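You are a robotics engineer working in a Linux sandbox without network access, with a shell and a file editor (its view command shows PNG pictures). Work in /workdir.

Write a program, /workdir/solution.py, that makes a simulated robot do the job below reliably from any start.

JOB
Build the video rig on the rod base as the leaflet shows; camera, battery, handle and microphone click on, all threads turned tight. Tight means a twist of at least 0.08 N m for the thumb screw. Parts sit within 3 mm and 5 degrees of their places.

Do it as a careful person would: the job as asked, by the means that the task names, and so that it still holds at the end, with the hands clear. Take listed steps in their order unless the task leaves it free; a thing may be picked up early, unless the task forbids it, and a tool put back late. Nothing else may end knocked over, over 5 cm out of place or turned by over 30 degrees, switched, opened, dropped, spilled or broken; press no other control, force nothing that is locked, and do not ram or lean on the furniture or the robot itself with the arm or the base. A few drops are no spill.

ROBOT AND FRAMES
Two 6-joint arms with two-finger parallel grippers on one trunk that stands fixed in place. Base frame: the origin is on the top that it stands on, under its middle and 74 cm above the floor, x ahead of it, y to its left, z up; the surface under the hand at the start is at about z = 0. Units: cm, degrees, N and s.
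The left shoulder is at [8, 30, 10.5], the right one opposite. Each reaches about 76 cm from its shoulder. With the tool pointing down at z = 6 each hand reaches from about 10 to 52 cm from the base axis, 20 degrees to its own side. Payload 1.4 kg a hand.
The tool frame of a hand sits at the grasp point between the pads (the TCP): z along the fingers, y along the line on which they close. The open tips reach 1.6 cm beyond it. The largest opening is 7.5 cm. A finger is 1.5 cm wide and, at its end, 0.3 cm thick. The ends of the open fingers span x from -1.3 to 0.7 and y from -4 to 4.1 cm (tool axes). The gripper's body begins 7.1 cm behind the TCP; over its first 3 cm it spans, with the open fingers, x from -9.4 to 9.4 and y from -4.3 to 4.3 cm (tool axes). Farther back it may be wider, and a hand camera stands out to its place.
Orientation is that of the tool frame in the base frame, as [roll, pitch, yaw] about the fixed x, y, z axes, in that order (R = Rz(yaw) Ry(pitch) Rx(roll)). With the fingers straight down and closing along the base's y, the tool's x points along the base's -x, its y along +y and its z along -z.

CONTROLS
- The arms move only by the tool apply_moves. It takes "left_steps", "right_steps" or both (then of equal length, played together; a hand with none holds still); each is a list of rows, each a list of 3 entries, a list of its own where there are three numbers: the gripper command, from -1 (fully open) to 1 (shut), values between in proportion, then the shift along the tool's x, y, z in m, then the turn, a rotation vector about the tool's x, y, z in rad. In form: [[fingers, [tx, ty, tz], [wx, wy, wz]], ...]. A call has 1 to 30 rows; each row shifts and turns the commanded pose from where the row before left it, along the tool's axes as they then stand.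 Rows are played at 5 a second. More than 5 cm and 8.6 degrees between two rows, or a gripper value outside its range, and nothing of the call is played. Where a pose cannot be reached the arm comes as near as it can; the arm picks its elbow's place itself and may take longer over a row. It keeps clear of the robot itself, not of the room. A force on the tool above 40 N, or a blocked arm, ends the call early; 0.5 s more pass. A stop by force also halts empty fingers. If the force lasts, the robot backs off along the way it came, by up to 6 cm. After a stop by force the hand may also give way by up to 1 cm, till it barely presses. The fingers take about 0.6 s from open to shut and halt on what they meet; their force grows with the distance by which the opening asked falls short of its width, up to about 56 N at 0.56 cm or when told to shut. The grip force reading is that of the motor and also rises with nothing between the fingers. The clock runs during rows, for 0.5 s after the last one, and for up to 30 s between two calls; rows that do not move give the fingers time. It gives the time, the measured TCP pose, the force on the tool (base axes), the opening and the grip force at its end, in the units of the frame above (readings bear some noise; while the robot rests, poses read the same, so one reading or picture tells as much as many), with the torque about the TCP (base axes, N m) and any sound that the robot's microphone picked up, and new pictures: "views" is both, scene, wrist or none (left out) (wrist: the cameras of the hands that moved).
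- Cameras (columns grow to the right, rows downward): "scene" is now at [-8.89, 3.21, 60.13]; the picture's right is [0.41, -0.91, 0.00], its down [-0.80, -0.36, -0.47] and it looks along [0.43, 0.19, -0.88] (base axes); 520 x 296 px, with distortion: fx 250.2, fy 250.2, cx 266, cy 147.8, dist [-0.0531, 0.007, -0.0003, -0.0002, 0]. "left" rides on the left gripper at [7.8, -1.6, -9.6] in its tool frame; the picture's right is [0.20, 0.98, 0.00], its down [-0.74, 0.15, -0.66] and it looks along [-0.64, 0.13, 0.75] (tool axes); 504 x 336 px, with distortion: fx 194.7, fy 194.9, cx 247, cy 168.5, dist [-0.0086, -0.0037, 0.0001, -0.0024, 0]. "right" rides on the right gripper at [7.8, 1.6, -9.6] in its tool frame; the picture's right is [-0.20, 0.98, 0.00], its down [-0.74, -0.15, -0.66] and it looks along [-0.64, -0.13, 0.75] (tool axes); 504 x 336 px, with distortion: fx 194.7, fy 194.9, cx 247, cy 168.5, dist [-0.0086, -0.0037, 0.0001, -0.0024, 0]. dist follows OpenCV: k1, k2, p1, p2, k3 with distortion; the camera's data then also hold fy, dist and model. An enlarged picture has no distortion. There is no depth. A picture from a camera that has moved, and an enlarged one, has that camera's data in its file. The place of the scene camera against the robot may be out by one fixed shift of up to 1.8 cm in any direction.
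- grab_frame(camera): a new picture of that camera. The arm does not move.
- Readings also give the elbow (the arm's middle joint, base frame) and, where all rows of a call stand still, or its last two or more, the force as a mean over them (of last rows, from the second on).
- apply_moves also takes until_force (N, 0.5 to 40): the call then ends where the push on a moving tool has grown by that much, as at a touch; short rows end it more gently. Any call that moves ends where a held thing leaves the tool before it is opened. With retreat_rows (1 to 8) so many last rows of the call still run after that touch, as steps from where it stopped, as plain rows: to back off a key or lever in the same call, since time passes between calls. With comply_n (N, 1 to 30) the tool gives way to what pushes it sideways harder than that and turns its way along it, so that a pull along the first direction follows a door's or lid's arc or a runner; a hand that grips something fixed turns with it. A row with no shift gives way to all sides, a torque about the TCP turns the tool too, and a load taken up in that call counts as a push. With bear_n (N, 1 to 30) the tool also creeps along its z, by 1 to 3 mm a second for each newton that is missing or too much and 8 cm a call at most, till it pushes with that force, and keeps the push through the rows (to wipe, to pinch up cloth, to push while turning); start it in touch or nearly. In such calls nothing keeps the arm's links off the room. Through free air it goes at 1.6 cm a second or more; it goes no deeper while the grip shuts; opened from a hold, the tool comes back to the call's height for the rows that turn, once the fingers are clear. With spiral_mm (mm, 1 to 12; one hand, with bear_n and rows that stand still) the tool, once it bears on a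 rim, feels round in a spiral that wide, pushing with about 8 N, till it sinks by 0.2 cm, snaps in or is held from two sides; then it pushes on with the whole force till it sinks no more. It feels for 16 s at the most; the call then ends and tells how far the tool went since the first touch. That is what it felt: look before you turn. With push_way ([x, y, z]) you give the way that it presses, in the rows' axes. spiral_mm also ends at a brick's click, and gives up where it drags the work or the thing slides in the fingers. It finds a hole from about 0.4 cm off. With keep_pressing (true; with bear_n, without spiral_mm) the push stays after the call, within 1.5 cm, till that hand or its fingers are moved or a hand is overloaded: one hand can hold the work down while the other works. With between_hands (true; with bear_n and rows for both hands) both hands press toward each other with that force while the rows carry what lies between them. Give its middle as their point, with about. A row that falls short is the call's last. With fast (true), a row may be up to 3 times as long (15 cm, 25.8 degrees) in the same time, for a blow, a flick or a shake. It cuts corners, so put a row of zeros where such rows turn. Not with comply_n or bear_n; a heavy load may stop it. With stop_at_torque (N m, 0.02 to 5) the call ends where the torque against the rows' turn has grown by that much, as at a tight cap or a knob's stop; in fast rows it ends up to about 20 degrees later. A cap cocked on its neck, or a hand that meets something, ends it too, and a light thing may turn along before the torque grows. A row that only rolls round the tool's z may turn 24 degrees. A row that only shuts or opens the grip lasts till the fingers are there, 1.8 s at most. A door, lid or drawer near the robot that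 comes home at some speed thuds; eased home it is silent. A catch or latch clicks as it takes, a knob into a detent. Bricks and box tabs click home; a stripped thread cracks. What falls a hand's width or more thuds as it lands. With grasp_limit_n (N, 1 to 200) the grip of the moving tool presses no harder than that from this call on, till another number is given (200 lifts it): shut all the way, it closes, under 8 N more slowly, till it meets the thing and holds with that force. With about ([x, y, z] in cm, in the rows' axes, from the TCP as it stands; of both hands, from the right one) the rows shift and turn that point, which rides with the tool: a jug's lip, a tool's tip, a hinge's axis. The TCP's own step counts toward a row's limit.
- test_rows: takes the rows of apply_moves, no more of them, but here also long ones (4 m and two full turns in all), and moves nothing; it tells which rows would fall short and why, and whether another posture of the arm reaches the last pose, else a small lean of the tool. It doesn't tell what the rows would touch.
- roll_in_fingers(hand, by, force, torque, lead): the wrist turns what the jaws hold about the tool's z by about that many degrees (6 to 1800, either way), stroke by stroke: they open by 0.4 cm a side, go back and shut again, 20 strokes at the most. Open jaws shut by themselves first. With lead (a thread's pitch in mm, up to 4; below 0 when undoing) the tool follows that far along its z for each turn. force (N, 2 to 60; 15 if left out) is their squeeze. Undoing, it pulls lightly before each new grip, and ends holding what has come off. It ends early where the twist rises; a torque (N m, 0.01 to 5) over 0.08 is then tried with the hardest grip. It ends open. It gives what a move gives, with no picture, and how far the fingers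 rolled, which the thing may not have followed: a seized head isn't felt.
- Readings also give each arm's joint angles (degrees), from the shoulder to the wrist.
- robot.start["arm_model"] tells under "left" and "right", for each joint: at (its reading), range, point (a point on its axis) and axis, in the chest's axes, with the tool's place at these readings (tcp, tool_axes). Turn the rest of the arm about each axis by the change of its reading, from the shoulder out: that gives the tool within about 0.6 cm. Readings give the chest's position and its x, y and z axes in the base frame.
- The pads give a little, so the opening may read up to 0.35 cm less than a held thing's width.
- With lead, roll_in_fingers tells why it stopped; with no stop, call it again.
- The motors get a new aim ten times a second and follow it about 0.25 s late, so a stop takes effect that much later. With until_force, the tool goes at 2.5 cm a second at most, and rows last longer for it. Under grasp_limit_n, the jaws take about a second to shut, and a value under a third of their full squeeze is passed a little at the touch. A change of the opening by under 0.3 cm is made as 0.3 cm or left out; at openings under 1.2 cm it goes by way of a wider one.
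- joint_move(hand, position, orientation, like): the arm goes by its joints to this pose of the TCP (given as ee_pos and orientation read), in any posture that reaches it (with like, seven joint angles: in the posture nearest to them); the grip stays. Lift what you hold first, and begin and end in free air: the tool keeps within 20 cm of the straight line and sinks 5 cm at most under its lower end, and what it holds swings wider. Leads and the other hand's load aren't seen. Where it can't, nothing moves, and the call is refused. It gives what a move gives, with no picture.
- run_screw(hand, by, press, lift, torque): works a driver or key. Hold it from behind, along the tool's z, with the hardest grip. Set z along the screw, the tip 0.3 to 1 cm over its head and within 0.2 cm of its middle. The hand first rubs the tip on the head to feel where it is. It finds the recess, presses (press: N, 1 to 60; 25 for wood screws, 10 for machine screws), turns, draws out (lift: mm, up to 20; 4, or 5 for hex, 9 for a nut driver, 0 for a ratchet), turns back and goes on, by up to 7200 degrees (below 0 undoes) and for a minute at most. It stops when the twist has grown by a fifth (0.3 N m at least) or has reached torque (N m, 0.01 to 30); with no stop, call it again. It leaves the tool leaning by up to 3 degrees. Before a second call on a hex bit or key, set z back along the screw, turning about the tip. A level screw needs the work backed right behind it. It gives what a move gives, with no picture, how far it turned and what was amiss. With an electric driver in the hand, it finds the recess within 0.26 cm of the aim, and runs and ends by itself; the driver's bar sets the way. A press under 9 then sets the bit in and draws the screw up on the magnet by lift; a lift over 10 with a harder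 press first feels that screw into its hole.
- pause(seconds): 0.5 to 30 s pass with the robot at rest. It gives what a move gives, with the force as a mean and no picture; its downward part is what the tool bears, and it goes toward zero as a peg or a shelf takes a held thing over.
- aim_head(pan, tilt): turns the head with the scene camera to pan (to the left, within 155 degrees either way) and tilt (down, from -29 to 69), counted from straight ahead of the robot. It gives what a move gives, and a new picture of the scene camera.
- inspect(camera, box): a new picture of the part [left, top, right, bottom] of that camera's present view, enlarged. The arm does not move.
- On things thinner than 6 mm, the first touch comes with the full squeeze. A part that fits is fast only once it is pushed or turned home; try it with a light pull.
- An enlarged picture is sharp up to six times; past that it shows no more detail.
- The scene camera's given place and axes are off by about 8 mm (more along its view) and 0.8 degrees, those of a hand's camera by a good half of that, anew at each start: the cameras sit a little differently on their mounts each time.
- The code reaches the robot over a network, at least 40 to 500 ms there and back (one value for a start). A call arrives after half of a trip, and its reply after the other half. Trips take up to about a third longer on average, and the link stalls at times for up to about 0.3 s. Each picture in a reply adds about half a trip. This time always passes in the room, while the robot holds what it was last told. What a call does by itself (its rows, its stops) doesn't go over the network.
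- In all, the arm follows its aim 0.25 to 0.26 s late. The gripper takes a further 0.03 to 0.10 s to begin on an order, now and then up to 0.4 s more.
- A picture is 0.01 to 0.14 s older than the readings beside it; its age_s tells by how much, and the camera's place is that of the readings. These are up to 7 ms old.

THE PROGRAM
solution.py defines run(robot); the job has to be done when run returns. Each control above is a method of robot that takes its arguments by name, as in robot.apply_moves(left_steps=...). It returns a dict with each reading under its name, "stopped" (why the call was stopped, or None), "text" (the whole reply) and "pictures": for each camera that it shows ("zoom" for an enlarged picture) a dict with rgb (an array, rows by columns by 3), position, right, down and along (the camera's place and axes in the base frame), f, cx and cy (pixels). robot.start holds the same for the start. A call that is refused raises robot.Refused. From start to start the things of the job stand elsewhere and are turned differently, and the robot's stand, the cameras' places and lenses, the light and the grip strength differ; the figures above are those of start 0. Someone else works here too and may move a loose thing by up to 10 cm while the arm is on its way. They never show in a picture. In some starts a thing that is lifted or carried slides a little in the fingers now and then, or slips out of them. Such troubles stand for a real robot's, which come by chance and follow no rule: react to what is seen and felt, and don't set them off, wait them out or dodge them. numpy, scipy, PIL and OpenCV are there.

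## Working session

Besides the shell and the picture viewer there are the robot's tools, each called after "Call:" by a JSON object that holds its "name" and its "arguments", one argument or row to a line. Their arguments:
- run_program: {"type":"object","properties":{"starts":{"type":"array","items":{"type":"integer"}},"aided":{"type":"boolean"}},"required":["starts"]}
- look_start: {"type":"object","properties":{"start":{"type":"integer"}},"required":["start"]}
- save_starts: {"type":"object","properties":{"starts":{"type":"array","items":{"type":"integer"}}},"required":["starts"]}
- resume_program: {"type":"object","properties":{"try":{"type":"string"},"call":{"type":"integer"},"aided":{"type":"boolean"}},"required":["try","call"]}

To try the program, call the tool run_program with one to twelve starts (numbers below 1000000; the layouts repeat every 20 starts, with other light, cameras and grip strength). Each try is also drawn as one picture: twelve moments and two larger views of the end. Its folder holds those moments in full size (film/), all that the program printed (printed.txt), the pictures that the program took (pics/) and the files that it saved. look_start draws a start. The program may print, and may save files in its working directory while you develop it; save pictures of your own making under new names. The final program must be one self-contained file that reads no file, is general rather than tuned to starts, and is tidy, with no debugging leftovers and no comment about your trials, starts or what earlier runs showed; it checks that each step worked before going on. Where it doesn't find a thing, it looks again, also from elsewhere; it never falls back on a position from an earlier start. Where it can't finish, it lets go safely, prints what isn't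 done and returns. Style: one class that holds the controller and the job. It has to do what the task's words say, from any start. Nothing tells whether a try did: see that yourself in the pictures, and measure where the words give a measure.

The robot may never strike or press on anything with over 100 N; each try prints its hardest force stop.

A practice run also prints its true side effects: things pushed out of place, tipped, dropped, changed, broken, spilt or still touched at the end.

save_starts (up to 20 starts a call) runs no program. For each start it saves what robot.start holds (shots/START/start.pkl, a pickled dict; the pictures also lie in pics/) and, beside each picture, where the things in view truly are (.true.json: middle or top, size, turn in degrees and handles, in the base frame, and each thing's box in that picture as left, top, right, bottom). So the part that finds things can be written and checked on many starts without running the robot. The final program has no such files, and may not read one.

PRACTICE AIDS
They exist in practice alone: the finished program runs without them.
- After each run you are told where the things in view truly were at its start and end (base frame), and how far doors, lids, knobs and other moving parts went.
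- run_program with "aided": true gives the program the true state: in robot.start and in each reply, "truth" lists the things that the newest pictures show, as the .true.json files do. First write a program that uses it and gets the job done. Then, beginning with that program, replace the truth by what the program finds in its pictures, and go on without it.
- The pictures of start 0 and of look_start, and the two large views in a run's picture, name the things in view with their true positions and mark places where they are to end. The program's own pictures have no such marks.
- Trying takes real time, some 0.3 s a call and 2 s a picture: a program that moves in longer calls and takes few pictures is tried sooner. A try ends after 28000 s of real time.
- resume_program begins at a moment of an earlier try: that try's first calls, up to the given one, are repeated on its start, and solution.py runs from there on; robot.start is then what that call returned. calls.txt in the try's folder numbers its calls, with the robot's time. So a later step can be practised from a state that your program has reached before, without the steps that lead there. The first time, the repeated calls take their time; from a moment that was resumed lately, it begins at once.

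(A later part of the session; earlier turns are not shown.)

```bash
cd /workdir; ls; ls src dev runs | head -100; wc -l src/*.py
```

```text
dev
pics
runs
shots
solution.py
src
start0
dev:
__pycache__
arm.pkl
boot.py
boot2.py
build.py
core.py
db.pkl
fit.py
geo.py
hooks.py
hv.pkl
k2.py
kin.py
lay.py
models.py
mont.py
ov.py
t10.py
t11.py
t12.py
t13.py
t14.py
t15.py
t16.py
t17.py
t2.py
t3.py
t4.py
t5.py
t6.py
t7.py
t8.py
t9.py
viz.py
x1.py
x2.py

runs:
002_start1
003_start0
004_start0
005_start0
006_start0
007_start1
007_start19
007_start7
007_start9
008_start0
009_start0
010_start0
011_start0
012_start14
013_start10
014_start14
015_start1
015_start9
016_start0
016_start1
016_start2
016_start3
016_start4
016_start5
016_start6
016_start7
016_start8
016_start9
017_start0
018_start2
019_start1
019_start3
019_start4
019_start5
019_start6
019_start8
019_start9
020_start26
020_start4
021_start4
022_start3
023_start4

src:
a_geo.py
b_arm.py
c_parts.py
d_belief.py
e_move.py
f_plan.py
g_hands.py
h_job.py
  479 src/a_geo.py
  129 src/b_arm.py
  225 src/c_parts.py
  348 src/d_belief.py
  187 src/e_move.py
  198 src/f_plan.py
   61 src/g_hands.py
   13 src/h_job.py
 1640 total
```

```bash
cd /workdir; cat src/a_geo.py
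```

```text
import itertools
from types import SimpleNamespace

import cv2
import numpy as np
from scipy.sparse import csr_matrix
from scipy.sparse.csgraph import dijkstra
from scipy.spatial import ConvexHull
from scipy.spatial.distance import cdist
from scipy.spatial.transform import Rotation

X, Y, Z = np.eye(3)

# Brightness, redness and blueness (logarithms, with the board as the reference), then their spreads.
PALETTE = {"board": (-0.05, 0.075, -0.19, 0.25, 0.04, 0.06), "table": (0.08, 0, -0.03, 0.08, 0.03, 0.04),
           "white": (0.25, 0, 0, 0.25, 0.04, 0.06), "steel": (-0.2, 0, 0, 0.45, 0.05, 0.07),
           "foam": (-0.7, 0, 0.02, 0.25, 0.05, 0.07),
           "dark": (-1.1, 0, -0.02, 0.4, 0.07, 0.1), "black": (-1.6, 0, 0, 0.5, 0.08, 0.1),
           "red": (-1, 1.05, -0.23, 0.5, 0.3, 0.15), "orange": (-0.5, 0.38, -0.8, 0.45, 0.12, 0.3),
           "green": (-0.8, -0.55, -0.35, 0.45, 0.2, 0.15), "blue": (-0.5, -0.41, 0.35, 0.4, 0.12, 0.12),
           "brown": (-0.7, 0.35, -0.31, 0.35, 0.08, 0.1)}
COLOURS = list(PALETTE)
LOOK_ALIKES = [("white", "steel"), ("foam", "dark", "black", "steel"), ("red", "brown"), ("orange", "brown"),
               ("brown", "red", "orange"), ("green",), ("blue",)]


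# ---------------------------------------------------------------- rigid motions

def unit(v):
    return v / (np.linalg.norm(v, axis=-1, keepdims=True) + 1e-12)


def turn(axis, angle):
    """Rotation matrices about a coordinate axis (0, 1 or 2), in radians."""
    angle = np.asarray(angle, float)
    i, j = (axis + 1) % 3, (axis + 2) % 3
    out = np.zeros(angle.shape + (3, 3))
    out[..., axis, axis] = 1
    out[..., i, i] = out[..., j, j] = np.cos(angle)
    out[..., j, i] = np.sin(angle)
    out[..., i, j] = -np.sin(angle)
    return out


def frame(position=(0, 0, 0), axes=np.eye(3)):
    position, axes = np.asarray(position, float), np.asarray(axes, float)
    out = np.zeros(np.broadcast_shapes(position.shape[:-1], axes.shape[:-2]) + (4, 4))
    out[..., :3, :3], out[..., :3, 3], out[..., 3, 3] = axes, position, 1
    return out


def inverse(pose):
    back = np.swapaxes(pose[..., :3, :3], -1, -2)
    return frame(-(back @ pose[..., :3, 3:])[..., 0], back)


def carry(pose, points):
    """Points (n, 3) taken through one pose or a stack of poses."""
    return points @ np.swapaxes(pose[..., :3, :3], -1, -2) + pose[..., None, :3, 3]


def shifted(pose, by):
    return frame(pose[..., :3, 3] + by, pose[..., :3, :3])


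def from_twist(twist):
    return frame(twist[..., :3], Rotation.from_rotvec(twist[..., 3:]).as_matrix())


def to_twist(pose):
    return np.concatenate([pose[..., :3, 3], Rotation.from_matrix(pose[..., :3, :3]).as_rotvec()], -1)


def apart(a, b):
    """The distance in cm and the angle in degrees between poses."""
    cosine = (np.sum(a[..., :3, :3] * b[..., :3, :3], (-1, -2)) - 1) / 2
    return np.linalg.norm(a[..., :3, 3] - b[..., :3, 3], axis=-1), np.degrees(np.arccos(np.clip(cosine, -1, 1)))


def adjoint(pose):
    out = np.zeros((6, 6))
    out[:3, :3] = out[3:, 3:] = pose[:3, :3]
    out[:3, 3:] = np.cross(pose[:3, 3], pose[:3, :3], axis=0)
    return out


def spread(shift, degrees):
    """Covariance of a pose from standard deviations in cm and degrees."""
    return np.diag(np.r_[np.broadcast_to(shift, 3), np.radians(np.broadcast_to(degrees, 3))] ** 2)


# ---------------------------------------------------------------- shapes

def solid(points, colour, rounding=0.0, rings=()):
    """A convex solid, grown by a rounding radius, with the rims of its holes as rings."""
    points = np.asarray(points, float)
    hull = ConvexHull(points)
    normals = hull.equations[:, :3]
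    edges = []
    for face, (corners, others) in enumerate(zip(hull.simplices, hull.neighbors)):
        for k, other in enumerate(others):
            bend = normals[face] @ normals[other]
            if other > face and bend < 0.9999:
                a, b = points[np.delete(corners, k)]
                edges.append((a, b, normals[face], normals[other], bend < 0.8 and rounding < 0.3, rounding))
    for ring, normal in rings:
        edges += [(a, b, normal, normal, True, 0.0) for a, b in zip(ring, np.roll(ring, -1, 0))]
    planes = hull.equations[np.unique(hull.equations.round(4) + 0.0, axis=0, return_index=True)[1]]
    middle = (points.min(0) + points.max(0)) / 2
    return SimpleNamespace(points=points, colour=colour, rounding=rounding, edges=edges,
                           faces=points[hull.simplices], face_normals=normals,
                           normals=planes[:, :3], offsets=rounding - planes[:, 3], middle=middle,
                           half=np.ptp(points, axis=0) / 2 + rounding,
                           radius=np.linalg.norm(points - middle, axis=1).max() + rounding)


def corners(xs, ys, zs):
    return np.array(list(itertools.product(*[np.atleast_1d(s) for s in (xs, ys, zs)])), float)


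def both(half, middle=0.0):
    return middle - half, middle + half


def box(xs, ys, zs, colour, rounding=0.0, rings=()):
    inner = [(low + rounding, high - rounding) for low, high in (xs, ys, zs)]
    return solid(corners(*inner), colour, rounding, rings)


def circle(middle, radius, axis, sides=24):
    angle = (np.arange(sides) + 0.5) * 2 * np.pi / sides
    u, v = np.eye(3)[(axis + 1) % 3], np.eye(3)[(axis + 2) % 3]
    return np.asarray(middle) + 1.003 * radius * (np.outer(np.cos(angle), u) + np.outer(np.sin(angle), v))


def drum(axis, profile, colour, middle=(0, 0, 0), rings=()):
    """A solid of revolution from (place along the axis, radius) pairs."""
    points = [circle(np.array(middle) + along * np.eye(3)[axis], radius, axis) for along, radius in profile]
    return solid(np.vstack(points), colour, 0.0, rings)


def rectangle(xs, ys, z):
    return corners(xs, ys, z)[[0, 1, 3, 2]]


def foot(half_x, ys, top, colour, depth=0.6, chamfer=0.3):
    """The chamfered plug under a part that clicks on."""
    tip = corners(both(half_x - chamfer), (ys[0] + chamfer, ys[1] - chamfer), top - depth)
    return solid(np.vstack([corners(both(half_x), ys, (top - depth + chamfer, top)), tip]), colour)


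def shape(solids, step=0.25):
    """Solids joined to one rigid shape, with their edges cut into short pieces."""
    rows = []
    for owner, part in enumerate(solids):
        for a, b, left, right, crease, rounding in part.edges:
            length = np.linalg.norm(b - a)
            count = max(1, round(length / max(step, length / 60)))
            for share in (np.arange(count) + 0.5) / count:
                rows.append(np.r_[a + share * (b - a), (b - a) / length, left, right,
                                  crease, rounding, length / count, owner])
    rows = np.array(rows)
    points = np.vstack([part.points for part in solids])
    middle = (points.min(0) + points.max(0)) / 2
    return SimpleNamespace(solids=solids, points=points, middle=middle, skin=skin(solids), templates={},
                           radius=max(np.linalg.norm(s.points - middle, axis=1).max() + s.rounding for s in solids),
                           at=rows[:, :3], along=rows[:, 3:6], left=rows[:, 6:9], right=rows[:, 9:12],
                           crease=rows[:, 12] > 0, rounding=rows[:, 13], length=rows[:, 14],
                           owner=rows[:, 15].astype(int))


def skin(solids, count=500):
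    """Points spread over the surface of solids, with their normals and colours."""
    faces = np.vstack([part.faces + part.rounding * part.face_normals[:, None] for part in solids])
    normals = np.vstack([part.face_normals for part in solids])
    owner = np.concatenate([np.full(len(part.faces), k) for k, part in enumerate(solids)])
    area = np.linalg.norm(np.cross(faces[:, 1] - faces[:, 0], faces[:, 2] - faces[:, 0]), axis=1)
    weight = np.cumsum(area / np.sqrt(np.bincount(owner, area))[owner])
    face = np.searchsorted(weight, (np.arange(count) + 0.5) / count * weight[-1])
    mix = np.random.default_rng(0).dirichlet(np.ones(3), count)
    return SimpleNamespace(at=np.einsum("ij,ijk->ik", mix, faces[face]), normal=normals[face], owner=owner[face],
                           colour=np.array([COLOURS.index(part.colour) for part in solids])[owner[face]])


def facing(model, eye):
    """The surface points of a model that show well from the eye."""
    spots = select(model.skin, np.sum(unit(eye - model.skin.at) * model.skin.normal, 1) > 0.35)
    return select(spots, ~hidden(model, eye, spots.at, spots.owner, 0.0))


def hidden(model, eye, points, owner=None, margin=-0.03):
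    """Which points the model hides from the eye, all in the model's frame."""
    out = np.zeros(len(points), bool)
    rays = points - eye
    reach = np.linalg.norm(rays, axis=1)
    for index, part in enumerate(model.solids):
        to_middle = part.middle - eye
        ahead = np.clip(rays @ to_middle / reach, 0, reach)
        near = to_middle @ to_middle - 2 * ahead * (rays @ to_middle) / reach + ahead ** 2
        near = (near < (part.radius + margin) ** 2) & ~out
        if owner is not None:
            near &= owner != index
        if not near.any():
            continue
        slope = rays[near] @ part.normals.T
        slope[np.abs(slope) < 1e-9] = 1e-9
        cross = (part.offsets + margin - part.normals @ eye) / slope
        enter = np.where(slope < 0, cross, 0).max(1)
        out[near] = enter < np.where(slope > 0, cross, 1).min(1).clip(max=1)
    return out


def gaps(model, points, radii, cap):
    """The room between balls and a model, in the model's frame, up to a cap."""
    out = np.full(len(points), float(cap))
    for part in model.solids:
        room = np.linalg.norm(np.maximum(np.abs(points - part.middle) - part.half, 0), axis=1) - radii
        near = np.flatnonzero(room < cap)
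        sunk = (points[near] @ part.normals.T - part.offsets).max(1)
        out[near] = np.minimum(out[near], np.where(sunk > 0, np.maximum(room[near], sunk - radii[near]),
                                                   sunk - radii[near]))
    return out


def outline(model, eye):
    """The edge pieces of a model that show from the eye: points, directions and outward sides."""
    to_eye = eye - model.at
    left = np.einsum("ij,ij->i", to_eye, model.left) > model.rounding
    right = np.einsum("ij,ij->i", to_eye, model.right) > model.rounding
    rim = left != right
    keep = np.flatnonzero(rim | (model.crease & left))
    rim, mean = rim[keep], unit(model.left[keep] + model.right[keep])
    side = unit(np.cross(model.along[keep], to_eye[keep]))
    side *= np.where(np.einsum("ij,ij->i", side, mean) < 0, -1, 1)[:, None]
    points = model.at[keep] + model.rounding[keep, None] * np.where(rim[:, None], side, mean)
    seen = ~hidden(model, eye, points, model.owner[keep])
    keep = keep[seen]
    return SimpleNamespace(at=points[seen], along=model.along[keep], side=side[seen], rim=rim[seen],
                           length=model.length[keep], owner=model.owner[keep])


def select(record, keep):
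    return SimpleNamespace(**{key: value[keep] for key, value in vars(record).items()})


# ---------------------------------------------------------------- pictures

def make_view(picture):
    """A picture without lens distortion, with its camera's given pose."""
    rgb, f = np.asarray(picture["rgb"], np.uint8), float(picture["f"])
    centre = np.array([picture["cx"], picture["cy"]], float) - 0.5
    if picture.get("dist") is not None:
        lens = np.array([[f, 0, centre[0]], [0, picture.get("fy", f), centre[1]], [0, 0, 1]])
        plain = np.array([[f, 0, centre[0]], [0, f, centre[1]], [0, 0, 1]])
        grid = cv2.initUndistortRectifyMap(lens, np.asarray(picture["dist"], float), None, plain,
                                           rgb.shape[1::-1], cv2.CV_32FC1)
        rgb = cv2.remap(rgb, *grid, cv2.INTER_CUBIC, borderMode=cv2.BORDER_REPLICATE)
    axes = np.array([picture["right"], picture["down"], picture["along"]], float).T
    return SimpleNamespace(image=rgb.astype(np.float32), f=f, centre=centre, size=np.array(rgb.shape[1::-1]),
                           given=frame(picture["position"], Rotation.from_matrix(axes).as_matrix()),
                           edge_maps=None, colours=None)


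def project(view, points):
    return view.centre + view.f * points[..., :2] / np.maximum(points[..., 2:], 0.5)


def in_picture(view, pixels, border=3):
    return np.all((pixels > border) & (pixels < view.size - 1 - border), -1)


def edge_maps(view):
    """For eight edge directions, each pixel's distance to the nearest such edge."""
    if view.edge_maps is None:
        soft = cv2.GaussianBlur(np.log(view.image + 25), (0, 0), 1.0)
        dx, dy = (cv2.Sobel(soft, cv2.CV_32F, *order) / 8 for order in ((1, 0), (0, 1)))
        best = (dx ** 2 + dy ** 2).argmax(2)[..., None]
        dx, dy = (np.take_along_axis(d, best, 2)[..., 0] for d in (dx, dy))
        edges = cv2.Canny((dx * 1000).astype(np.int16), (dy * 1000).astype(np.int16), 22, 45, L2gradient=True) > 0
        angle = np.arctan2(dy, dx) * 8 / np.pi
        view.edge_maps = np.stack([cv2.distanceTransform(
            np.uint8(~(edges & (np.abs((angle - k + 4) % 8 - 4) < 1))), cv2.DIST_L2, 3) for k in range(8)])
    return view.edge_maps


def pieces_in_view(view, model, pose, blocked=None, most=400):
    """Visible edge pieces of a model at a pose in the camera's frame, evenly thinned."""
    pieces = outline(model, inverse(pose)[:3, 3])
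    points = carry(pose, pieces.at)
    pieces.pixel = project(view, points)
    run = project(view, points + 0.01 * pieces.along @ pose[:3, :3].T) - pieces.pixel
    out = project(view, points + 0.01 * pieces.side @ pose[:3, :3].T) - pieces.pixel
    normal = unit(run[:, ::-1] * [1, -1])
    pieces.normal = normal * np.where(np.sum(normal * out, 1) < 0, -1, 1)[:, None]
    pieces.span = np.linalg.norm(run, axis=1) * 100 * pieces.length
    pieces.depth = points[:, 2]
    keep = in_picture(view, pieces.pixel) & (pieces.depth > 3)
    if blocked is not None and keep.any():
        keep[keep] = ~blocked(points[keep])
    pieces = select(pieces, keep)
    if len(pieces.span):
        total = np.cumsum(pieces.span)
        marks = np.arange(total[0] / 2, total[-1], max(3, total[-1] / most))
        pieces = select(pieces, np.unique(np.searchsorted(total, marks)))
        pieces.span = np.full(len(pieces.at), total[-1] / len(pieces.at))
    return pieces


def edge_candidates(view, pieces, reach):
    """Places and contrasts of the edges met along each piece's normal."""
    steps = np.arange(-reach - 2, reach + 2.5, 1.0)
    along = pieces.normal[:, ::-1] * [1, -1]
    profile = 0
    for aside in (-2, -1, 0, 1, 2):
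        at = (pieces.pixel + aside * along)[:, None] + steps[:, None] * pieces.normal[:, None]
        profile = profile + cv2.remap(view.image, at.astype(np.float32), None, cv2.INTER_LINEAR,
                                      borderMode=cv2.BORDER_REPLICATE) / 5
    change = profile[:, 2:] - profile[:, :-2]
    slope = np.linalg.norm(change, axis=2)
    contrast = np.linalg.norm(change / (profile[:, 2:] + profile[:, :-2] + 50), axis=2)[:, 1:-1]
    before, here, after = slope[:, :-2], slope[:, 1:-1], slope[:, 2:]
    peak = (here > before) & (here >= after)
    place = steps[2:-2] + np.where(peak, 0.5 * (after - before) / np.maximum(2 * here - before - after, 1e-6), 0)
    return place, peak * np.clip((contrast - 0.025) / 0.15, 0, 1)


def pixel_rates(view, pose, pieces):
    """How far each piece moves along its normal for a twist of the model in its own frame."""
    points = carry(pose, pieces.at)
    slant = np.sum(pieces.normal * points[:, :2], 1) / points[:, 2]
    rate = (np.c_[pieces.normal, -slant] * (view.f / points[:, 2:])) @ pose[:3, :3]
    return np.c_[rate, np.cross(pieces.at, rate)]


def coarse_search(view, pieces, pose, cov, rng):
    """The twist, drawn from the prior, that best lays the pieces on the picture's edges."""
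    pieces = select(pieces, np.linspace(0, len(pieces.at) - 1, min(120, len(pieces.at))).astype(int))
    maps = edge_maps(view)
    kind = np.round(np.arctan2(pieces.normal[:, 1], pieces.normal[:, 0]) * 8 / np.pi).astype(int) % 8
    values, vectors = np.linalg.eigh(cov)
    root = vectors * np.sqrt(values.clip(0))
    rates = pixel_rates(view, pose, pieces) @ root
    width = np.sqrt(np.mean(np.sum(rates ** 2, 1)))
    draws = np.vstack([np.zeros(6), 1.3 * rng.standard_normal((1500, 6))])
    for scale in (0.35, 0.22, 0.13, 0.08, 0.05):
        pixels = project(view, carry(pose @ from_twist(draws @ root.T), pieces.at))
        column, row = np.moveaxis(np.clip(pixels + 0.5, 0, view.size - 1).astype(int), -1, 0)
        blur = max(1.5, scale * width)
        score = np.mean(1 / (1 + (maps[kind, row, column] / blur) ** 2), 1) - 0.004 * np.sum(draws ** 2, 1)
        best = draws[np.argsort(-score)[:25]]
        draws = np.vstack([best, np.repeat(best, 24, 0) + 1.3 * scale * rng.standard_normal((600, 6))])
    return root @ best[0]


def track(view, model, pose, cov, rng, blocked=None):
    """Fit a model to a picture from a prior pose in the camera's frame.

    Gives the pose, the picture's information about it, and the share of edges that were found.
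    """
    pieces = pieces_in_view(view, model, pose, blocked)
    if len(pieces.at) < 12:
        return None
    rates = pixel_rates(view, pose, pieces)
    width = np.sqrt(np.mean(np.sum(rates @ cov * rates, 1)))
    twist = coarse_search(view, pieces, pose, cov, rng) if width > 2.5 else np.zeros(6)
    prior = np.linalg.inv(cov + 1e-10 * np.eye(6))
    for blurs in ((np.clip(0.25 * width, 3, 6), 3, 2.2), (2.2, 1.5, 1.1), (1.1, 0.8, 0.8)):
        now = pose @ from_twist(twist)
        pieces = pieces_in_view(view, model, now, blocked)
        if len(pieces.at) < 12:
            return None
        place, contrast = edge_candidates(view, pieces, int(2.5 * blurs[0]) + 3)
        rates = pixel_rates(view, now, pieces)
        slack = 0.02 * view.f / pieces.depth
        noise = (0.4 ** 2 + slack ** 2) * max(1.0, len(slack) / 25)
        step = np.zeros(6)
        for blur in np.repeat(blurs, 2):
            miss = place - (rates @ step)[:, None]
            chance = contrast * np.exp(-0.5 * miss ** 2 / (blur ** 2 + slack ** 2)[:, None])
            total = chance.sum(1)
            found = total / (total + 0.12)
            error = np.sum(chance * place, 1) / (total + 1e-9)
            weighted = rates.T * (found / noise)
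            info, pull = weighted @ rates, weighted @ error
            step = np.linalg.solve(info + prior, pull - prior @ twist)
        twist = to_twist(from_twist(twist) @ from_twist(step))
    return SimpleNamespace(pose=pose @ from_twist(twist), twist=twist, info=info, pull=pull - info @ step,
                           share=float(np.mean(found) / 0.85), count=len(found),
                           support=float(np.sum((found - 0.4) * pieces.span * np.where(pieces.rim, 1, 0.3))),
                           surprise=float(twist @ prior @ twist), pieces=pieces, found=found)


def colour_maps(view):
    """For each colour of the palette, how well each pixel matches it."""
    if view.colours is None:
        level = np.log(cv2.GaussianBlur(view.image, (0, 0), 0.7) / view.board + 0.06) - np.log(1.06)
        level = np.stack([level.mean(2), level[..., 0] - level[..., 1] + 0.075, level[..., 2] - level[..., 1] - 0.19])
        table = np.float32(list(PALETTE.values()))[..., None, None]
        near = np.stack([(1 + np.sum(((level - row[:3]) / row[3:]) ** 2, 0) / 6) ** -3 for row in table])
        behind = near[0] + 0.04 + np.multiply.outer(np.float32([2 * (name != "white") for name in PALETTE]), near[1])
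        view.colours = np.ascontiguousarray(near / (near + behind), np.float32)
    return view.colours


def look_up(view, maps, kinds, points):
    column, row = np.moveaxis(np.clip(project(view, points) + 0.5, 0, view.size - 1).astype(int), -1, 0)
    return maps[kinds, row, column]


def colour_match(view, model, pose, blocked=None):
    """How well the picture shows the model's colours at a pose in the camera's frame."""
    spots = facing(model, inverse(pose)[:3, 3])
    points = carry(pose, spots.at)
    keep = in_picture(view, project(view, points))
    if blocked is not None and keep.any():
        keep[keep] = ~blocked(points[keep])
    return float(look_up(view, colour_maps(view), spots.colour[keep], points[keep]).mean()) if keep.any() else 0.0


def thinned(record, count, weight=None):
    total = np.cumsum(np.ones(len(record.at)) if weight is None else weight)
    return select(record, np.searchsorted(total, (np.arange(count) + 0.5) / count * total[-1]))


def template(model, eye):
    """Some edge pieces and surface points that show from about this eye."""
    key = tuple(np.round(8 * unit(eye - model.middle))) + (round(2 * np.log(np.linalg.norm(eye - model.middle))),)
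    if key not in model.templates:
        pieces = outline(model, eye)
        model.templates[key] = thinned(pieces, 60, pieces.length), thinned(facing(model, eye), 50)
    return model.templates[key]


def lowest(model, axes):
    return min((part.points @ axes[2]).min() - part.rounding for part in model.solids)


def guesses(view, camera, model, key, rests, spots, floor, count):
    """The best resting poses of a model whose key solid lies over one of the spots (n, 2).

    camera is the camera's pose and floor gives the height of the surface under spots.
    """
    back, edges, colours = inverse(camera), edge_maps(view), colour_maps(view)
    anchor, found = model.solids[key].middle, []
    for down in rests:
        tipped = Rotation.align_vectors([-Z], [down])[0].as_matrix()
        places = np.c_[spots, floor(spots) + anchor @ tipped[2] - lowest(model, tipped)]
        seen = carry(back, places)
        near = cv2.dilate(colours[COLOURS.index(model.solids[key].colour)], np.ones((3, 3)),
                          iterations=max(1, int(0.3 * view.f / np.median(seen[:, 2]))))
        likely = look_up(view, near[None], 0, seen) > 0.65
        places = places[likely & in_picture(view, project(view, seen))]
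        cells = np.unique(np.floor(places[:, :2] / 10), axis=0, return_inverse=True)[1].ravel()
        for cell in np.unique(cells):
            here = places[cells == cell]
            middle, seen = here.mean(0), carry(back, here)[:, None]
            blur = max(1.5, 0.25 * view.f / seen[:, 0, 2].mean())
            for yaw in np.linspace(0, 2 * np.pi, int(np.clip(7 * model.radius, 20, 48)), endpoint=False):
                axes = turn(2, yaw) @ tipped
                pieces, patches = template(model, anchor + (camera[:3, 3] - middle) @ axes)
                into = (back[:3, :3] @ axes).T
                points = (pieces.at - anchor) @ into
                run = np.subtract(*project(view, seen.mean(0) + [points + 0.01 * pieces.along @ into, points]))
                kinds = np.round(np.arctan2(run[:, 0], -run[:, 1]) * 8 / np.pi).astype(int) % 8
                score = (np.mean(1 / (1 + (look_up(view, edges, kinds, seen + points) / blur) ** 2), 1)
                         * look_up(view, colours, patches.colour, seen + (patches.at - anchor) @ into).mean(1))
                found.append((score.max(), frame(here[score.argmax()] - axes @ anchor, axes)))
    best = []
    for score, pose in sorted(found, key=lambda entry: -entry[0]):
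        if len(best) < count and all(np.linalg.norm(carry(pose, model.points) - carry(other, model.points), axis=1).max()
                                     > 0.5 * model.radius for _, other in best):
            best.append((score, pose))
    return best


def about_middle(model, pose, shift, degrees):
    """Covariance of a model's own twist from spreads along and about the world's axes at its middle."""
    change = adjoint(frame(model.middle, pose[:3, :3].T))
    return change @ spread(shift, degrees) @ change.T
```

```bash
cd /workdir; cat src/b_arm.py src/c_parts.py
```

```text
# ---------------------------------------------------------------- the robot's build

HANDS = ("left", "right")
SIDE = {"left": 1, "right": -1}
UPPER_ARM, FOREARM, WRIST_LINK, FOREARM_BEND = 26.4, 25.23, 7.4, np.radians(13.77)
FOREARM_ARCH = np.array([[0], [1.3], [1.2], [0.95], [0.7], [0.47], [0.24]])
WRIST_TO_TCP = np.array([4.4, 0, 16.6])
LOWER = np.radians([-143, -83, 24, -83, -83, -113])
UPPER = np.radians([143, 113, 168, 83, 83, 113])
FRICTION_LAG = np.radians([0.28, 0.25, 0.25, 0.22, 0.2, 0.15])
BACKLASH = np.radians([0.13, 0, 0, 0, 0, 0])
SAG_PER_NEWTON_METRE = np.radians([0, 0.06, 0.06, 0.4, 0.45, 0])
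LINK_WEIGHTS = np.array([12.8, 9.8, 4.4, 3.9, 5.4])
GIVE = spread(0.06, 0.12)
WIDEST = 7.5

# Sections of a finger: z, then x of its back and front, then y of its inner and outer face.
FINGER = np.array([(1.6, -0.24, 0.59, 0, 0.21), (0.3, -1.46, 0.77, -0.03, 0.38), (-1.2, -2.72, 0.76, 0.04, 0.63),
                   (-4, -5, 0.81, 0.16, 1.74), (-5.5, -10, 0.8, 0.3, 2.4)])


def parked(hand):
    return np.radians([120 * SIDE[hand], 25, 65, 55, 0, 0])


def raised(joints):
    """The same swing and roll with the hand held high."""
    return joints * [1, 0, 0, 0, 0, 1] + np.radians([0, 10, 70, 65, 0, 0])


def skeleton(hand, joints):
    """A point on each joint's axis, the axes, and the tool's pose, in the robot's base frame."""
    swing, shoulder, elbow, pitch, yaw, roll = np.moveaxis(joints, -1, 0)
    plane = turn(2, swing)
    points = [np.broadcast_to([6, 30 * SIDE[hand], 10.5], plane.shape[:-1])]
    points.append(points[0] + 2 * plane[..., 0])
    for length, slope in ((UPPER_ARM, shoulder), (FOREARM, shoulder + elbow - FOREARM_BEND),
                          (WRIST_LINK, shoulder + elbow + pitch)):
        link = plane @ turn(1, slope)
        points.append(points[-1] + length * link[..., 2])
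    axes = link @ turn(0, yaw) @ turn(2, roll)
    directions = [plane[..., 2]] + 3 * [plane[..., 1]] + [link[..., 0], axes[..., 2]]
    return np.stack(points + points[-1:], -2), np.stack(directions, -2), frame(points[-1] + axes @ WRIST_TO_TCP, axes)


def solve_arm(hand, tool):
    """Joint angles for tool poses in the robot's base frame."""
    axes = tool[..., :3, :3]
    wrist = tool[..., :3, 3] - axes @ WRIST_TO_TCP - [6, 30 * SIDE[hand], 10.5]
    swing = np.arctan2(wrist[..., 1], wrist[..., 0])
    rest = turn(2, -swing) @ axes
    slope = (np.arctan2(rest[..., 0, 2], rest[..., 2, 2]) + 0.5) % (2 * np.pi) - 0.5
    out = np.hypot(wrist[..., 0], wrist[..., 1]) - 2 - WRIST_LINK * np.sin(slope)
    up = wrist[..., 2] - WRIST_LINK * np.cos(slope)
    bend = np.arccos(np.clip((out ** 2 + up ** 2 - UPPER_ARM ** 2 - FOREARM ** 2) / (2 * UPPER_ARM * FOREARM), -1, 1))
    shoulder = np.arctan2(out, up) - np.arctan2(FOREARM * np.sin(bend), UPPER_ARM + FOREARM * np.cos(bend))
    elbow = bend + FOREARM_BEND
    return np.stack([swing, shoulder, elbow, slope - shoulder - elbow, -np.arcsin(np.clip(rest[..., 1, 2], -1, 1)),
                     np.arctan2(rest[..., 1, 0], rest[..., 1, 1])], -1)


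def leeway(joints):
    """Degrees left to the nearest joint limit."""
    return np.degrees(np.minimum(joints - LOWER, UPPER - joints).min(-1))


def sag(hand, joints):
    """How far the links hang below the motors' readings under their own weight."""
    points, directions, tool = skeleton(hand, joints)
    middles = np.concatenate([(points[..., 1:4, :] + points[..., 2:5, :]) / 2,
                              carry(tool, np.array([(-4.4, 0, -11.6), (-3.4, 0, -6.6)]))], -2)
    levers = middles[..., None, :, :] - points[..., None, :]
    torques = np.sum(np.cross(levers, -Z) * directions[..., None, :], -1) * np.triu(np.ones((6, 5)), -1)
    return torques @ LINK_WEIGHTS / 100 * SAG_PER_NEWTON_METRE


def fingers_shape(opening):
    """The two fingers as the hand's camera sees them: outlines only."""
    sections = [corners(row[1:3], row[3:] + opening / 2, row[0]) for row in FINGER[:4]]
    solids = [solid(np.vstack(pair) * [1, side, 1], "dark") for side in (1, -1) for pair in zip(sections, sections[1:])]
    for part in solids:
        part.edges = [edge[:4] + (False, 0.0) for edge in part.edges if edge[0][2] != edge[1][2] or edge[0][2] > 1.5]
    return shape(solids, 0.1)


def gripper_balls():
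    """Balls that fill the shut gripper: middle, radius, and the shift along y for each cm of opening."""
    balls = []
    for z in (1.47, 1.1, 0.65, 0.1, -0.6, -1.4, -2.3, -3.3, -4.5, -5.7):
        back, front, inner, outer = (np.interp(-z, -FINGER[:, 0], FINGER[:, k]) for k in range(1, 5))
        radius = (outer - inner) / 2 + 0.02
        back -= np.interp(z, (-4.5, -3.3, 1.5), (0.6, 0.8, 0.0))
        for x in np.linspace(back + radius, front - radius, int((front - back) / (0.35 + 1.3 * radius)) + 2):
            balls += [(x, side * (inner + radius), z, radius, side / 2) for side in (1, -1)]
    balls += [(x, y, -7.1, 1.6, 0) for x in (-8.2, -5.6, -3, -0.4) for y in (-3.1, 0, 3.1)]
    balls += [(-4.4, 0, z, 3.4, 0) for z in (-10.5, -13.5, -16.6)]
    return np.array(balls + [(0.5, 0, -11, 1.4, 0), (3, 0, -11, 1.4, 0), (5.5, 0, -11, 1.6, 0)])


GRIPPER = gripper_balls()


def hand_balls(hand, opening):
    """Middles and radii of the balls of a hand with its camera, in the tool's frame."""
    middles = GRIPPER[:, :3] + np.multiply.outer(opening, GRIPPER[:, 4])[..., None] * Y
    lens = np.broadcast_to([8.3, -1.7 * SIDE[hand], -10.3], middles.shape[:-2] + (1, 3))
    return np.concatenate([middles, lens], -2), np.r_[GRIPPER[:, 3], 2.1]


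def arm_balls(hand, joints):
    """Middles and radii of the balls of an arm, from the shoulder out, and the tool's pose."""
    points, directions, tool = skeleton(hand, joints)
    links = [points[..., k, None, :] + np.outer(shares, np.ones(3)) * np.diff(points, axis=-2)[..., k, None, :]
             for k, shares in ((1, np.arange(7) / 7), (2, np.arange(7) / 7), (3, (0, 0.5)))]
    links[1] = links[1] + np.cross(links[1][..., 1:2, :] - links[1][..., :1, :], directions[..., 2:3, :]) * FOREARM_ARCH
    motor = points[..., 4:5, :] - np.array([[4.5], [7.3]]) * directions[..., 4:5, :]
    radii = np.r_[5.5, [4.3] * 6, 5.2, 4.5, [3.4] * 5, 4.2, 4.0, 3.9, 3.9]
    return np.concatenate(links + [motor], -2), radii, tool


def stand_shape():
    """The post of the head and the feet of the arms."""
    solids = [drum(2, [(0, 6), (70, 6)], "dark", (-2, 0, 0))]
    for side in (1, -1):
        solids += [box((1.5, 10.5), both(10.5, 30 * side), (0, 2.2), "dark"),
                   drum(2, [(0, 5.5), (7, 5.5)], "dark", (6, 30 * side, 0))]
    return shape(solids, 5)


# ---------------------------------------------------------------- the rig

# The world's frame lies on the table under the middle of the rod base, with y toward the rig's front.
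# Each part is modelled the way it stands on the finished rig.
BOARD = ((-10, 20.85), (-35.42, 48.42), (0, 0.8))
SCREW_BLOCKS = [(13, 1, 2.13), (13, 6.5, 2.13)]
MICROPHONE_BLOCK = (16, -10.5, 1.5)

# Where parts can stand in their holders.
SEATS = {"green": [frame((13, 15.2, 1.1))], "orange": [frame((13, 20.8, 1.1))],
         "screw": [frame((x, y, top + 0.34)) for x, y, top in SCREW_BLOCKS],
         "microphone": [frame(MICROPHONE_BLOCK, turn(2, yaw)) for yaw in (0, np.pi)]}

# Each part and its kind, in the order in which they are told apart best.
PARTS = {"green filter": "green", "orange filter": "orange", "camera": "camera", "hood": "hood", "battery": "battery",
         "handle": "handle", "lens support": "support", "microphone": "microphone", "rod 1": "rod", "rod 2": "rod",
         "thumb screw 1": "screw", "thumb screw 2": "screw"}
EITHER_WAY = turn(2, [0, np.pi])
RESTING, SEATED = ((0.3, 0.3, 0.1), (6, 6, 7)), ((0.15, 0.15, 0.1), 2.5)


def floor_height(spots, rim=0.3):
    (near, far), (right, left), (_, top) = BOARD
    return top * ((np.abs(spots[..., 0] - (near + far) / 2) < (far - near) / 2 + rim)
                  & (np.abs(spots[..., 1] - (left + right) / 2) < (left - right) / 2 + rim))


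def window(xs, y, zs):
    return corners(xs, y, zs)[[0, 1, 3, 2]]


def bench_shape():
    """The rod base and the work board with its holders."""
    rings = []
    for half, ys in ((1.75, (-1.25, 5.25)), (1.85, (-7.65, -4.55))):
        rings.append((rectangle(both(half), ys, 4.8), Z))
        sunk = rectangle(both(half), ys, 4.25)
        for a, b in zip(sunk, np.roll(sunk, -1, 0)):
            inset = 0.5 * unit(b - a)
            rings.append((np.array([a + inset, b - inset]), unit(sunk.mean(0) - (a + b) / 2)))
    for x in (-3, 3):
        rings += [(circle((x, 7.4, 4.8), 0.26, 2, 12), Z), (circle((x, 9, 3), 0.78, 1), Y)]
    x, y, top = MICROPHONE_BLOCK
    solids = [box(both(4.6), both(9), (0.8, 4.8), "dark", 0, rings), box(*BOARD, "board"),
              box(both(5.8), (-8.5, 8), (0.8, 1.15), "dark", 0.15), box((8.8, 17.2), (13, 23), (0.8, 2.93), "dark", 0.1),
              box(both(1.6, x), both(2, y), (0.8, top), "dark", 0.08, [(rectangle(both(0.85, x), both(0.9, y), top), Z)])]
    solids += [box(both(1.2, x), both(1.2, y), (0.8, top), "dark", 0.08, [(circle((x, y, top), 0.34, 2, 12), Z)])
               for x, y, top in SCREW_BLOCKS]
    return shape(solids + [box((2.77, 10), both(0.39, y), (0.8, 1.9), "dark", 0.15) for y in (33, 43)])


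def keep_out_shape():
    """The room around the leaflet and the leads."""
    leaflet = np.vstack([corners((25.5, 50), (-20, 34), (0, 1)), corners((40, 50), (-20, 34), 28)])
    return shape([solid(leaflet, "white"), box((-8, 30), (-50, -38.5), (0, 1.2), "white"),
                  box((-8, 30), (52.5, 61), (0, 1.2), "white")], 5)


def pinches(middle, closing, width, cost=0.0, depths=(0.9, 0.1)):
    """Grasps across a width from all round: the tool's poses in the part's frame, widths and costs."""
    first = unit(np.cross(closing, Y if abs(closing[1]) < 0.9 else X))
    out = []
    for angle, flip, depth in itertools.product(np.radians(np.arange(0, 360, 7.5)), (1, -1), depths):
        ahead = np.cos(angle) * first + np.sin(angle) * np.cross(closing, first)
        axes = np.c_[np.cross(flip * closing, ahead), flip * closing, ahead]
        out.append((frame(np.array(middle) - depth * ahead, axes), width, cost + 0.5 * depth + 4 * max(0, depth - 1)))
    return out


def round_pinches(middle, width, cost=0.0, depths=(0.9,)):
    """Grasps across a barrel that lies along y, coming at it from the side."""
    every = [grasp for angle in np.radians(np.arange(0, 180, 15))
             for grasp in pinches(middle, turn(1, angle) @ X, width, cost, depths)]
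    return [grasp for grasp in every if np.isclose(abs(grasp[0][1, 2]), np.sin(np.radians([0, 15, 30, 45]))).any()]


def kind_of_part(solids, key, rests, falls, grasps, spins=np.eye(3)[None], unsteady=0.0, clearance=1.1, axis=None):
    """A kind of part: its shape, the solid to look for, the ways it lies, its grasps and its symmetry."""
    model = shape(solids)
    poses, widths, costs = (np.array(column) for column in zip(*grasps))
    middles, radii = hand_balls("left", widths + 0.3)
    free = np.ones(len(poses), bool)
    for back in (0, 1, 2.5):
        points = carry(poses[free] @ frame((0, 0, -back)), middles[free])
        room = gaps(model, points.reshape(-1, 3), np.tile(radii, len(points)), 0.1)
        free[free] = room.reshape(len(points), -1).min(1) > 0
    return SimpleNamespace(model=model, key=key, rests=rests, falls=falls, grasps=poses[free], widths=widths[free],
                           costs=costs[free], unsteady=unsteady, opening=lambda width: np.minimum(width + clearance, WIDEST),
                           spins=frame(axes=spins), axis=axis,
                           hull=np.vstack([thinned(model.skin, 50).at, model.points[ConvexHull(model.points).vertices][::2]]))


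def looseness(kind, pose, shift, degrees):
    """Covariance of a part's pose; a turn that changes nothing is left out."""
    kept = np.ones(6) if kind.axis is None else 1 - np.eye(6)[3 + kind.axis]
    return about_middle(kind.model, pose, shift, degrees) * np.outer(kept, kept)


def rod_kind():
    solids = [drum(1, [(-7, 0.63), (-6.88, 0.75), (6.88, 0.75), (7, 0.63)], "steel")]
    grasps = [grasp for y, cost in ((0, 0.3), (1.5, 0), (-1.5, 0), (3, 0.5), (-3, 0.5))
              for grasp in pinches((0, y, 0), X, 1.5, cost, (1.0, 1.2))]
    spins = np.vstack([turn(1, angle) @ EITHER_WAY for angle in np.radians((0, 15, -15, 30, -30))])
    return kind_of_part(solids, 0, [-Z], [], [grasp for grasp in grasps if grasp[0][2, 2] < -0.5], spins, axis=1)


def screw_kind():
    solids = [drum(2, [(0.23, 0.9), (0.29, 0.96), (1.34, 0.96), (1.4, 0.9)], "red"),
              drum(2, [(-0.34, 0.48), (0.23, 0.48)], "red"), drum(2, [(-1.3, 0.23), (-0.34, 0.23)], "steel")]
    grasps = pinches((0, 0, 0.85), Y, 1.9, 0, (1.0, 1.25))
    grasps += [grasp for grasp in pinches((0, 0, -1.12), Y, 0.46, 0.5, (1.1, 1.25)) if abs(grasp[0][2, 2]) < 0.4]
    return kind_of_part(solids, 0, [X], [unit(X - 0.42 * Z), Z], grasps, turn(2, np.radians(np.arange(0, 360, 15))), axis=2)


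def support_kind():
    rings = [(circle((x, 0.9 * y, 1.3), 0.79, 1), y * Y) for x in (-3, 3) for y in (-1, 1)]
    solids = [box(both(4.3), both(0.9), (0, 2.6), "red", 0.12, rings), box(both(1.38), both(0.59), (2.4, 4), "black", 0.15)]
    grasps = pinches((0, 0, 1.7), Y, 1.8, 0, (0.7, 1.1)) + pinches((0, 0, 3.3), X, 2.76, 2, (1.0,))
    return kind_of_part(solids, 0, [-Z], [Y, X], grasps, EITHER_WAY)


def hood_kind():
    bores = [(circle((x, 0, 1.3), 0.8, 1), -Y) for x in (-3, 3)]
    slots = [(rectangle(both(3.62), both(0.39, y), 9.85), Z) for y in (0.87, 2.67)]
    flare = np.vstack([corners(both(4.08), 3.53, (2.63, 9.7)), corners(both(5.34), 6.34, (2.24, 10.41))])
    solids = [box(both(4.3), (0, 4.2), (0, 2.6), "dark", 0.05, bores),
              box(both(4.08), (0, 3.53), (2.6, 9.85), "black", 0, slots + [(window(both(2.85), 0, (3.6, 9.07)), -Y)]),
              solid(flare, "black")]
    grasps = [grasp for grasp in pinches((0, 3.17, 9.9), Y, 6.34, 0, (0.1,)) if grasp[0][2, 2] < -0.6]
    return kind_of_part(solids, 1, [-Z], [-Y, Y, X, -X], grasps)


def filter_kind(colour):
    rings = [(window(both(2.93), 0.3 * y, (0.55, 6.45)), y * Y) for y in (-1, 1)]
    solids = [box(both(3.5), both(0.3), (0, 7), colour, 0.05, rings), box(both(1.5), both(0.3), (6.8, 9.4), colour, 0.05)]
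    grasps = pinches((0, 0, 8.5), Y, 0.6, 0, (0.6,)) + pinches((0, 0, 8.5), X, 3, 1, (0.6,))
    return kind_of_part(solids, 1, [Y], [], [grasp for grasp in grasps if grasp[0][2, 2] < 0.1], EITHER_WAY, 0, 0.7)


def camera_kind():
    vents = [(window(2.8, both(0.115, y), (4.8, 6)), X) for y in np.arange(-2.935, -0.9, 0.5)]
    solids = [box(both(2.8), both(3.6), (0, 6.6), "white", 0.5, vents)]
    solids += [drum(1, [(a, 2.4), (b, 2.4)], colour, (0, 0, 3.35))
               for a, b, colour in ((3.6, 9.98, "black"), (9.98, 10.57, "orange"), (10.57, 11.3, "black"))]
    solids += [foot(1.72, (-2.02, 4.4), 0, "dark"), box(both(2.08), (-3.61, -3.5), (2, 5.77), "dark"),
               box(both(1.58), both(2.2), (6.6, 7.18), "dark", 0.08, [(rectangle(both(0.96), both(1.68), 7.18), Z)])]
    grasps = [grasp for y, cost in ((4.9, 1.5), (6, 2.2), (7.3, 3.5), (8.6, 6)) for grasp in round_pinches((0, y, 3.35), 4.8, cost)]
    return kind_of_part(solids, 1, [-X, -Z], [X], grasps + pinches((0, 2.2, 4.2), X, 5.6, 0, (0.1,)))


def battery_kind():
    solids = [box(both(2.6), both(2), (0, 7), "blue", 0.4), foot(1.8, both(1.52), 0, "dark", 0.6, 0.25)]
    grasps = [grasp for z, cost in ((3.5, 0), (5.3, 0.3)) for closing, width in ((X, 5.2), (Y, 4))
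              for grasp in pinches((0, 0, z), closing, width, cost)]
    return kind_of_part(solids, 0, [X, Y, -Z], [Z], grasps, EITHER_WAY)


def handle_kind():
    solids = [box(both(1.19), both(4.8), (2.8, 4.8), "brown", 0.6), box(both(1.3), both(2), (0, 0.41), "dark", 0.08),
              box(both(0.76), both(0.91), (0.3, 2.9), "dark", 0.15), foot(0.9, both(1.6), 0, "dark", 0.6, 0.25),
              box(both(1.18), both(1.28), (4.75, 5.4), "dark", 0.08, [(rectangle(both(0.85), both(0.87), 5.4), Z)])]
    grasps = pinches((0, 0, 3.8), X, 2.38)
    for y in (-3, 3):
        grasps += pinches((0, y, 3.8), Z, 2, 1.5, (0.9, 0.4)) + pinches((0, y, 3.8), X, 2.38, 1, (0.6,))
    return kind_of_part(solids, 0, [X, -Z], [Z], grasps, EITHER_WAY, 2.0)


def microphone_kind():
    axis = (0, 0, 2.47)
    solids = [drum(1, [(-5.26, 0.98), (0.09, 0.98)], "black", axis),
              drum(1, [(0.09, 0.98), (0.43, 1.35), (3.47, 1.35), (3.97, 0.84)], "foam", axis),
              box(both(0.6), both(1.1), (0.39, 1.48), "red", 0.15), box(both(1.02), both(1.11), (0, 0.36), "dark", 0.08),
              foot(0.81, both(0.87), 0, "dark", 0.6, 0.23)]
    grasps = [grasp for y, width, cost in ((-1.2, 1.96, 0), (-2.1, 1.96, 0.3), (-3.1, 1.96, 0.7), (-4.1, 1.96, 1.5), (2.2, 2.7, 2))
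              for grasp in round_pinches((0, y, 2.47), width, cost, (0.9, 1.2))]
    return kind_of_part(solids, 1, [X, -X], [-Z, Z], grasps)


# The leaflet's steps in order: the part's kind, what carries it, its place on that, and the way it comes in from.
STEPS = {
    "far rod": ("rod", "bench", (3, 10.5, 3), 5.5 * Y),
    "near rod": ("rod", "bench", (-3, 10.5, 3), 5.5 * Y),
    "far thumb screw": ("screw", "bench", (3, 7.4, 5.14), 1.0 * Z),
    "near thumb screw": ("screw", "bench", (-3, 7.4, 5.14), 1.0 * Z),
    "lens support": ("support", "bench", (0, 11.4, 1.7), 7.0 * Y),
    "camera": ("camera", "bench", (0, 0.8, 4.8), 0.6 * Z),
    "hood": ("hood", "bench", (0, 13.7, 1.7), 3.8 * Y),
    "green filter": ("green", "hood", (0, 0.87, 2.85), 7.0 * Z),
    "orange filter": ("orange", "hood", (0, 2.67, 2.85), 7.0 * Z),
    "battery": ("battery", "bench", (0, -6.1, 4.8), 0.6 * Z),
    "handle": ("handle", "camera", (0, 0, 7.18), 0.6 * Z),
    "microphone": ("microphone", "handle", (0, 0, 5.4), 0.6 * Z),
}


def kinds_of_parts():
    return {"rod": rod_kind(), "screw": screw_kind(), "support": support_kind(), "camera": camera_kind(),
            "hood": hood_kind(), "green": filter_kind("green"), "orange": filter_kind("orange"),
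            "battery": battery_kind(), "handle": handle_kind(), "microphone": microphone_kind()}


APPROACH, REGRASP, HANDOVER = 4.0, 4.0, 0.5


def make_place(pose, way, final=False, cost=0.0, steepness=0.5, seat=False, lean=0):
    """Where a part may be put, the way it comes in from, and how steeply the tool must point down there."""
    return SimpleNamespace(pose=pose, way=np.asarray(way), final=final, cost=cost, steepness=steepness, seat=seat, lean=lean)


def place_costs(place):
    return np.where(place.room > 0.02, place.reach + 0.2 / place.room.clip(0.02, 0.5) - 0.4, np.inf)


def room_between(giver, giving, taking, openings):
    """The room between two open hands on one part, also as they back away from it."""
    (first, radii), (second, _) = map(hand_balls, (giver, HANDS[giver == "left"]), openings)
    radii, least = 1.1 * radii, np.inf
    for first_back, second_back in ((0, 0), (1.5, 0), (0, 1.5)):
        between = cdist(carry(giving, first - first_back * Z), carry(taking, second - second_back * Z))
        least = min(least, (between - radii - radii[:, None]).min())
        if least < 0:
            break
    return least
```

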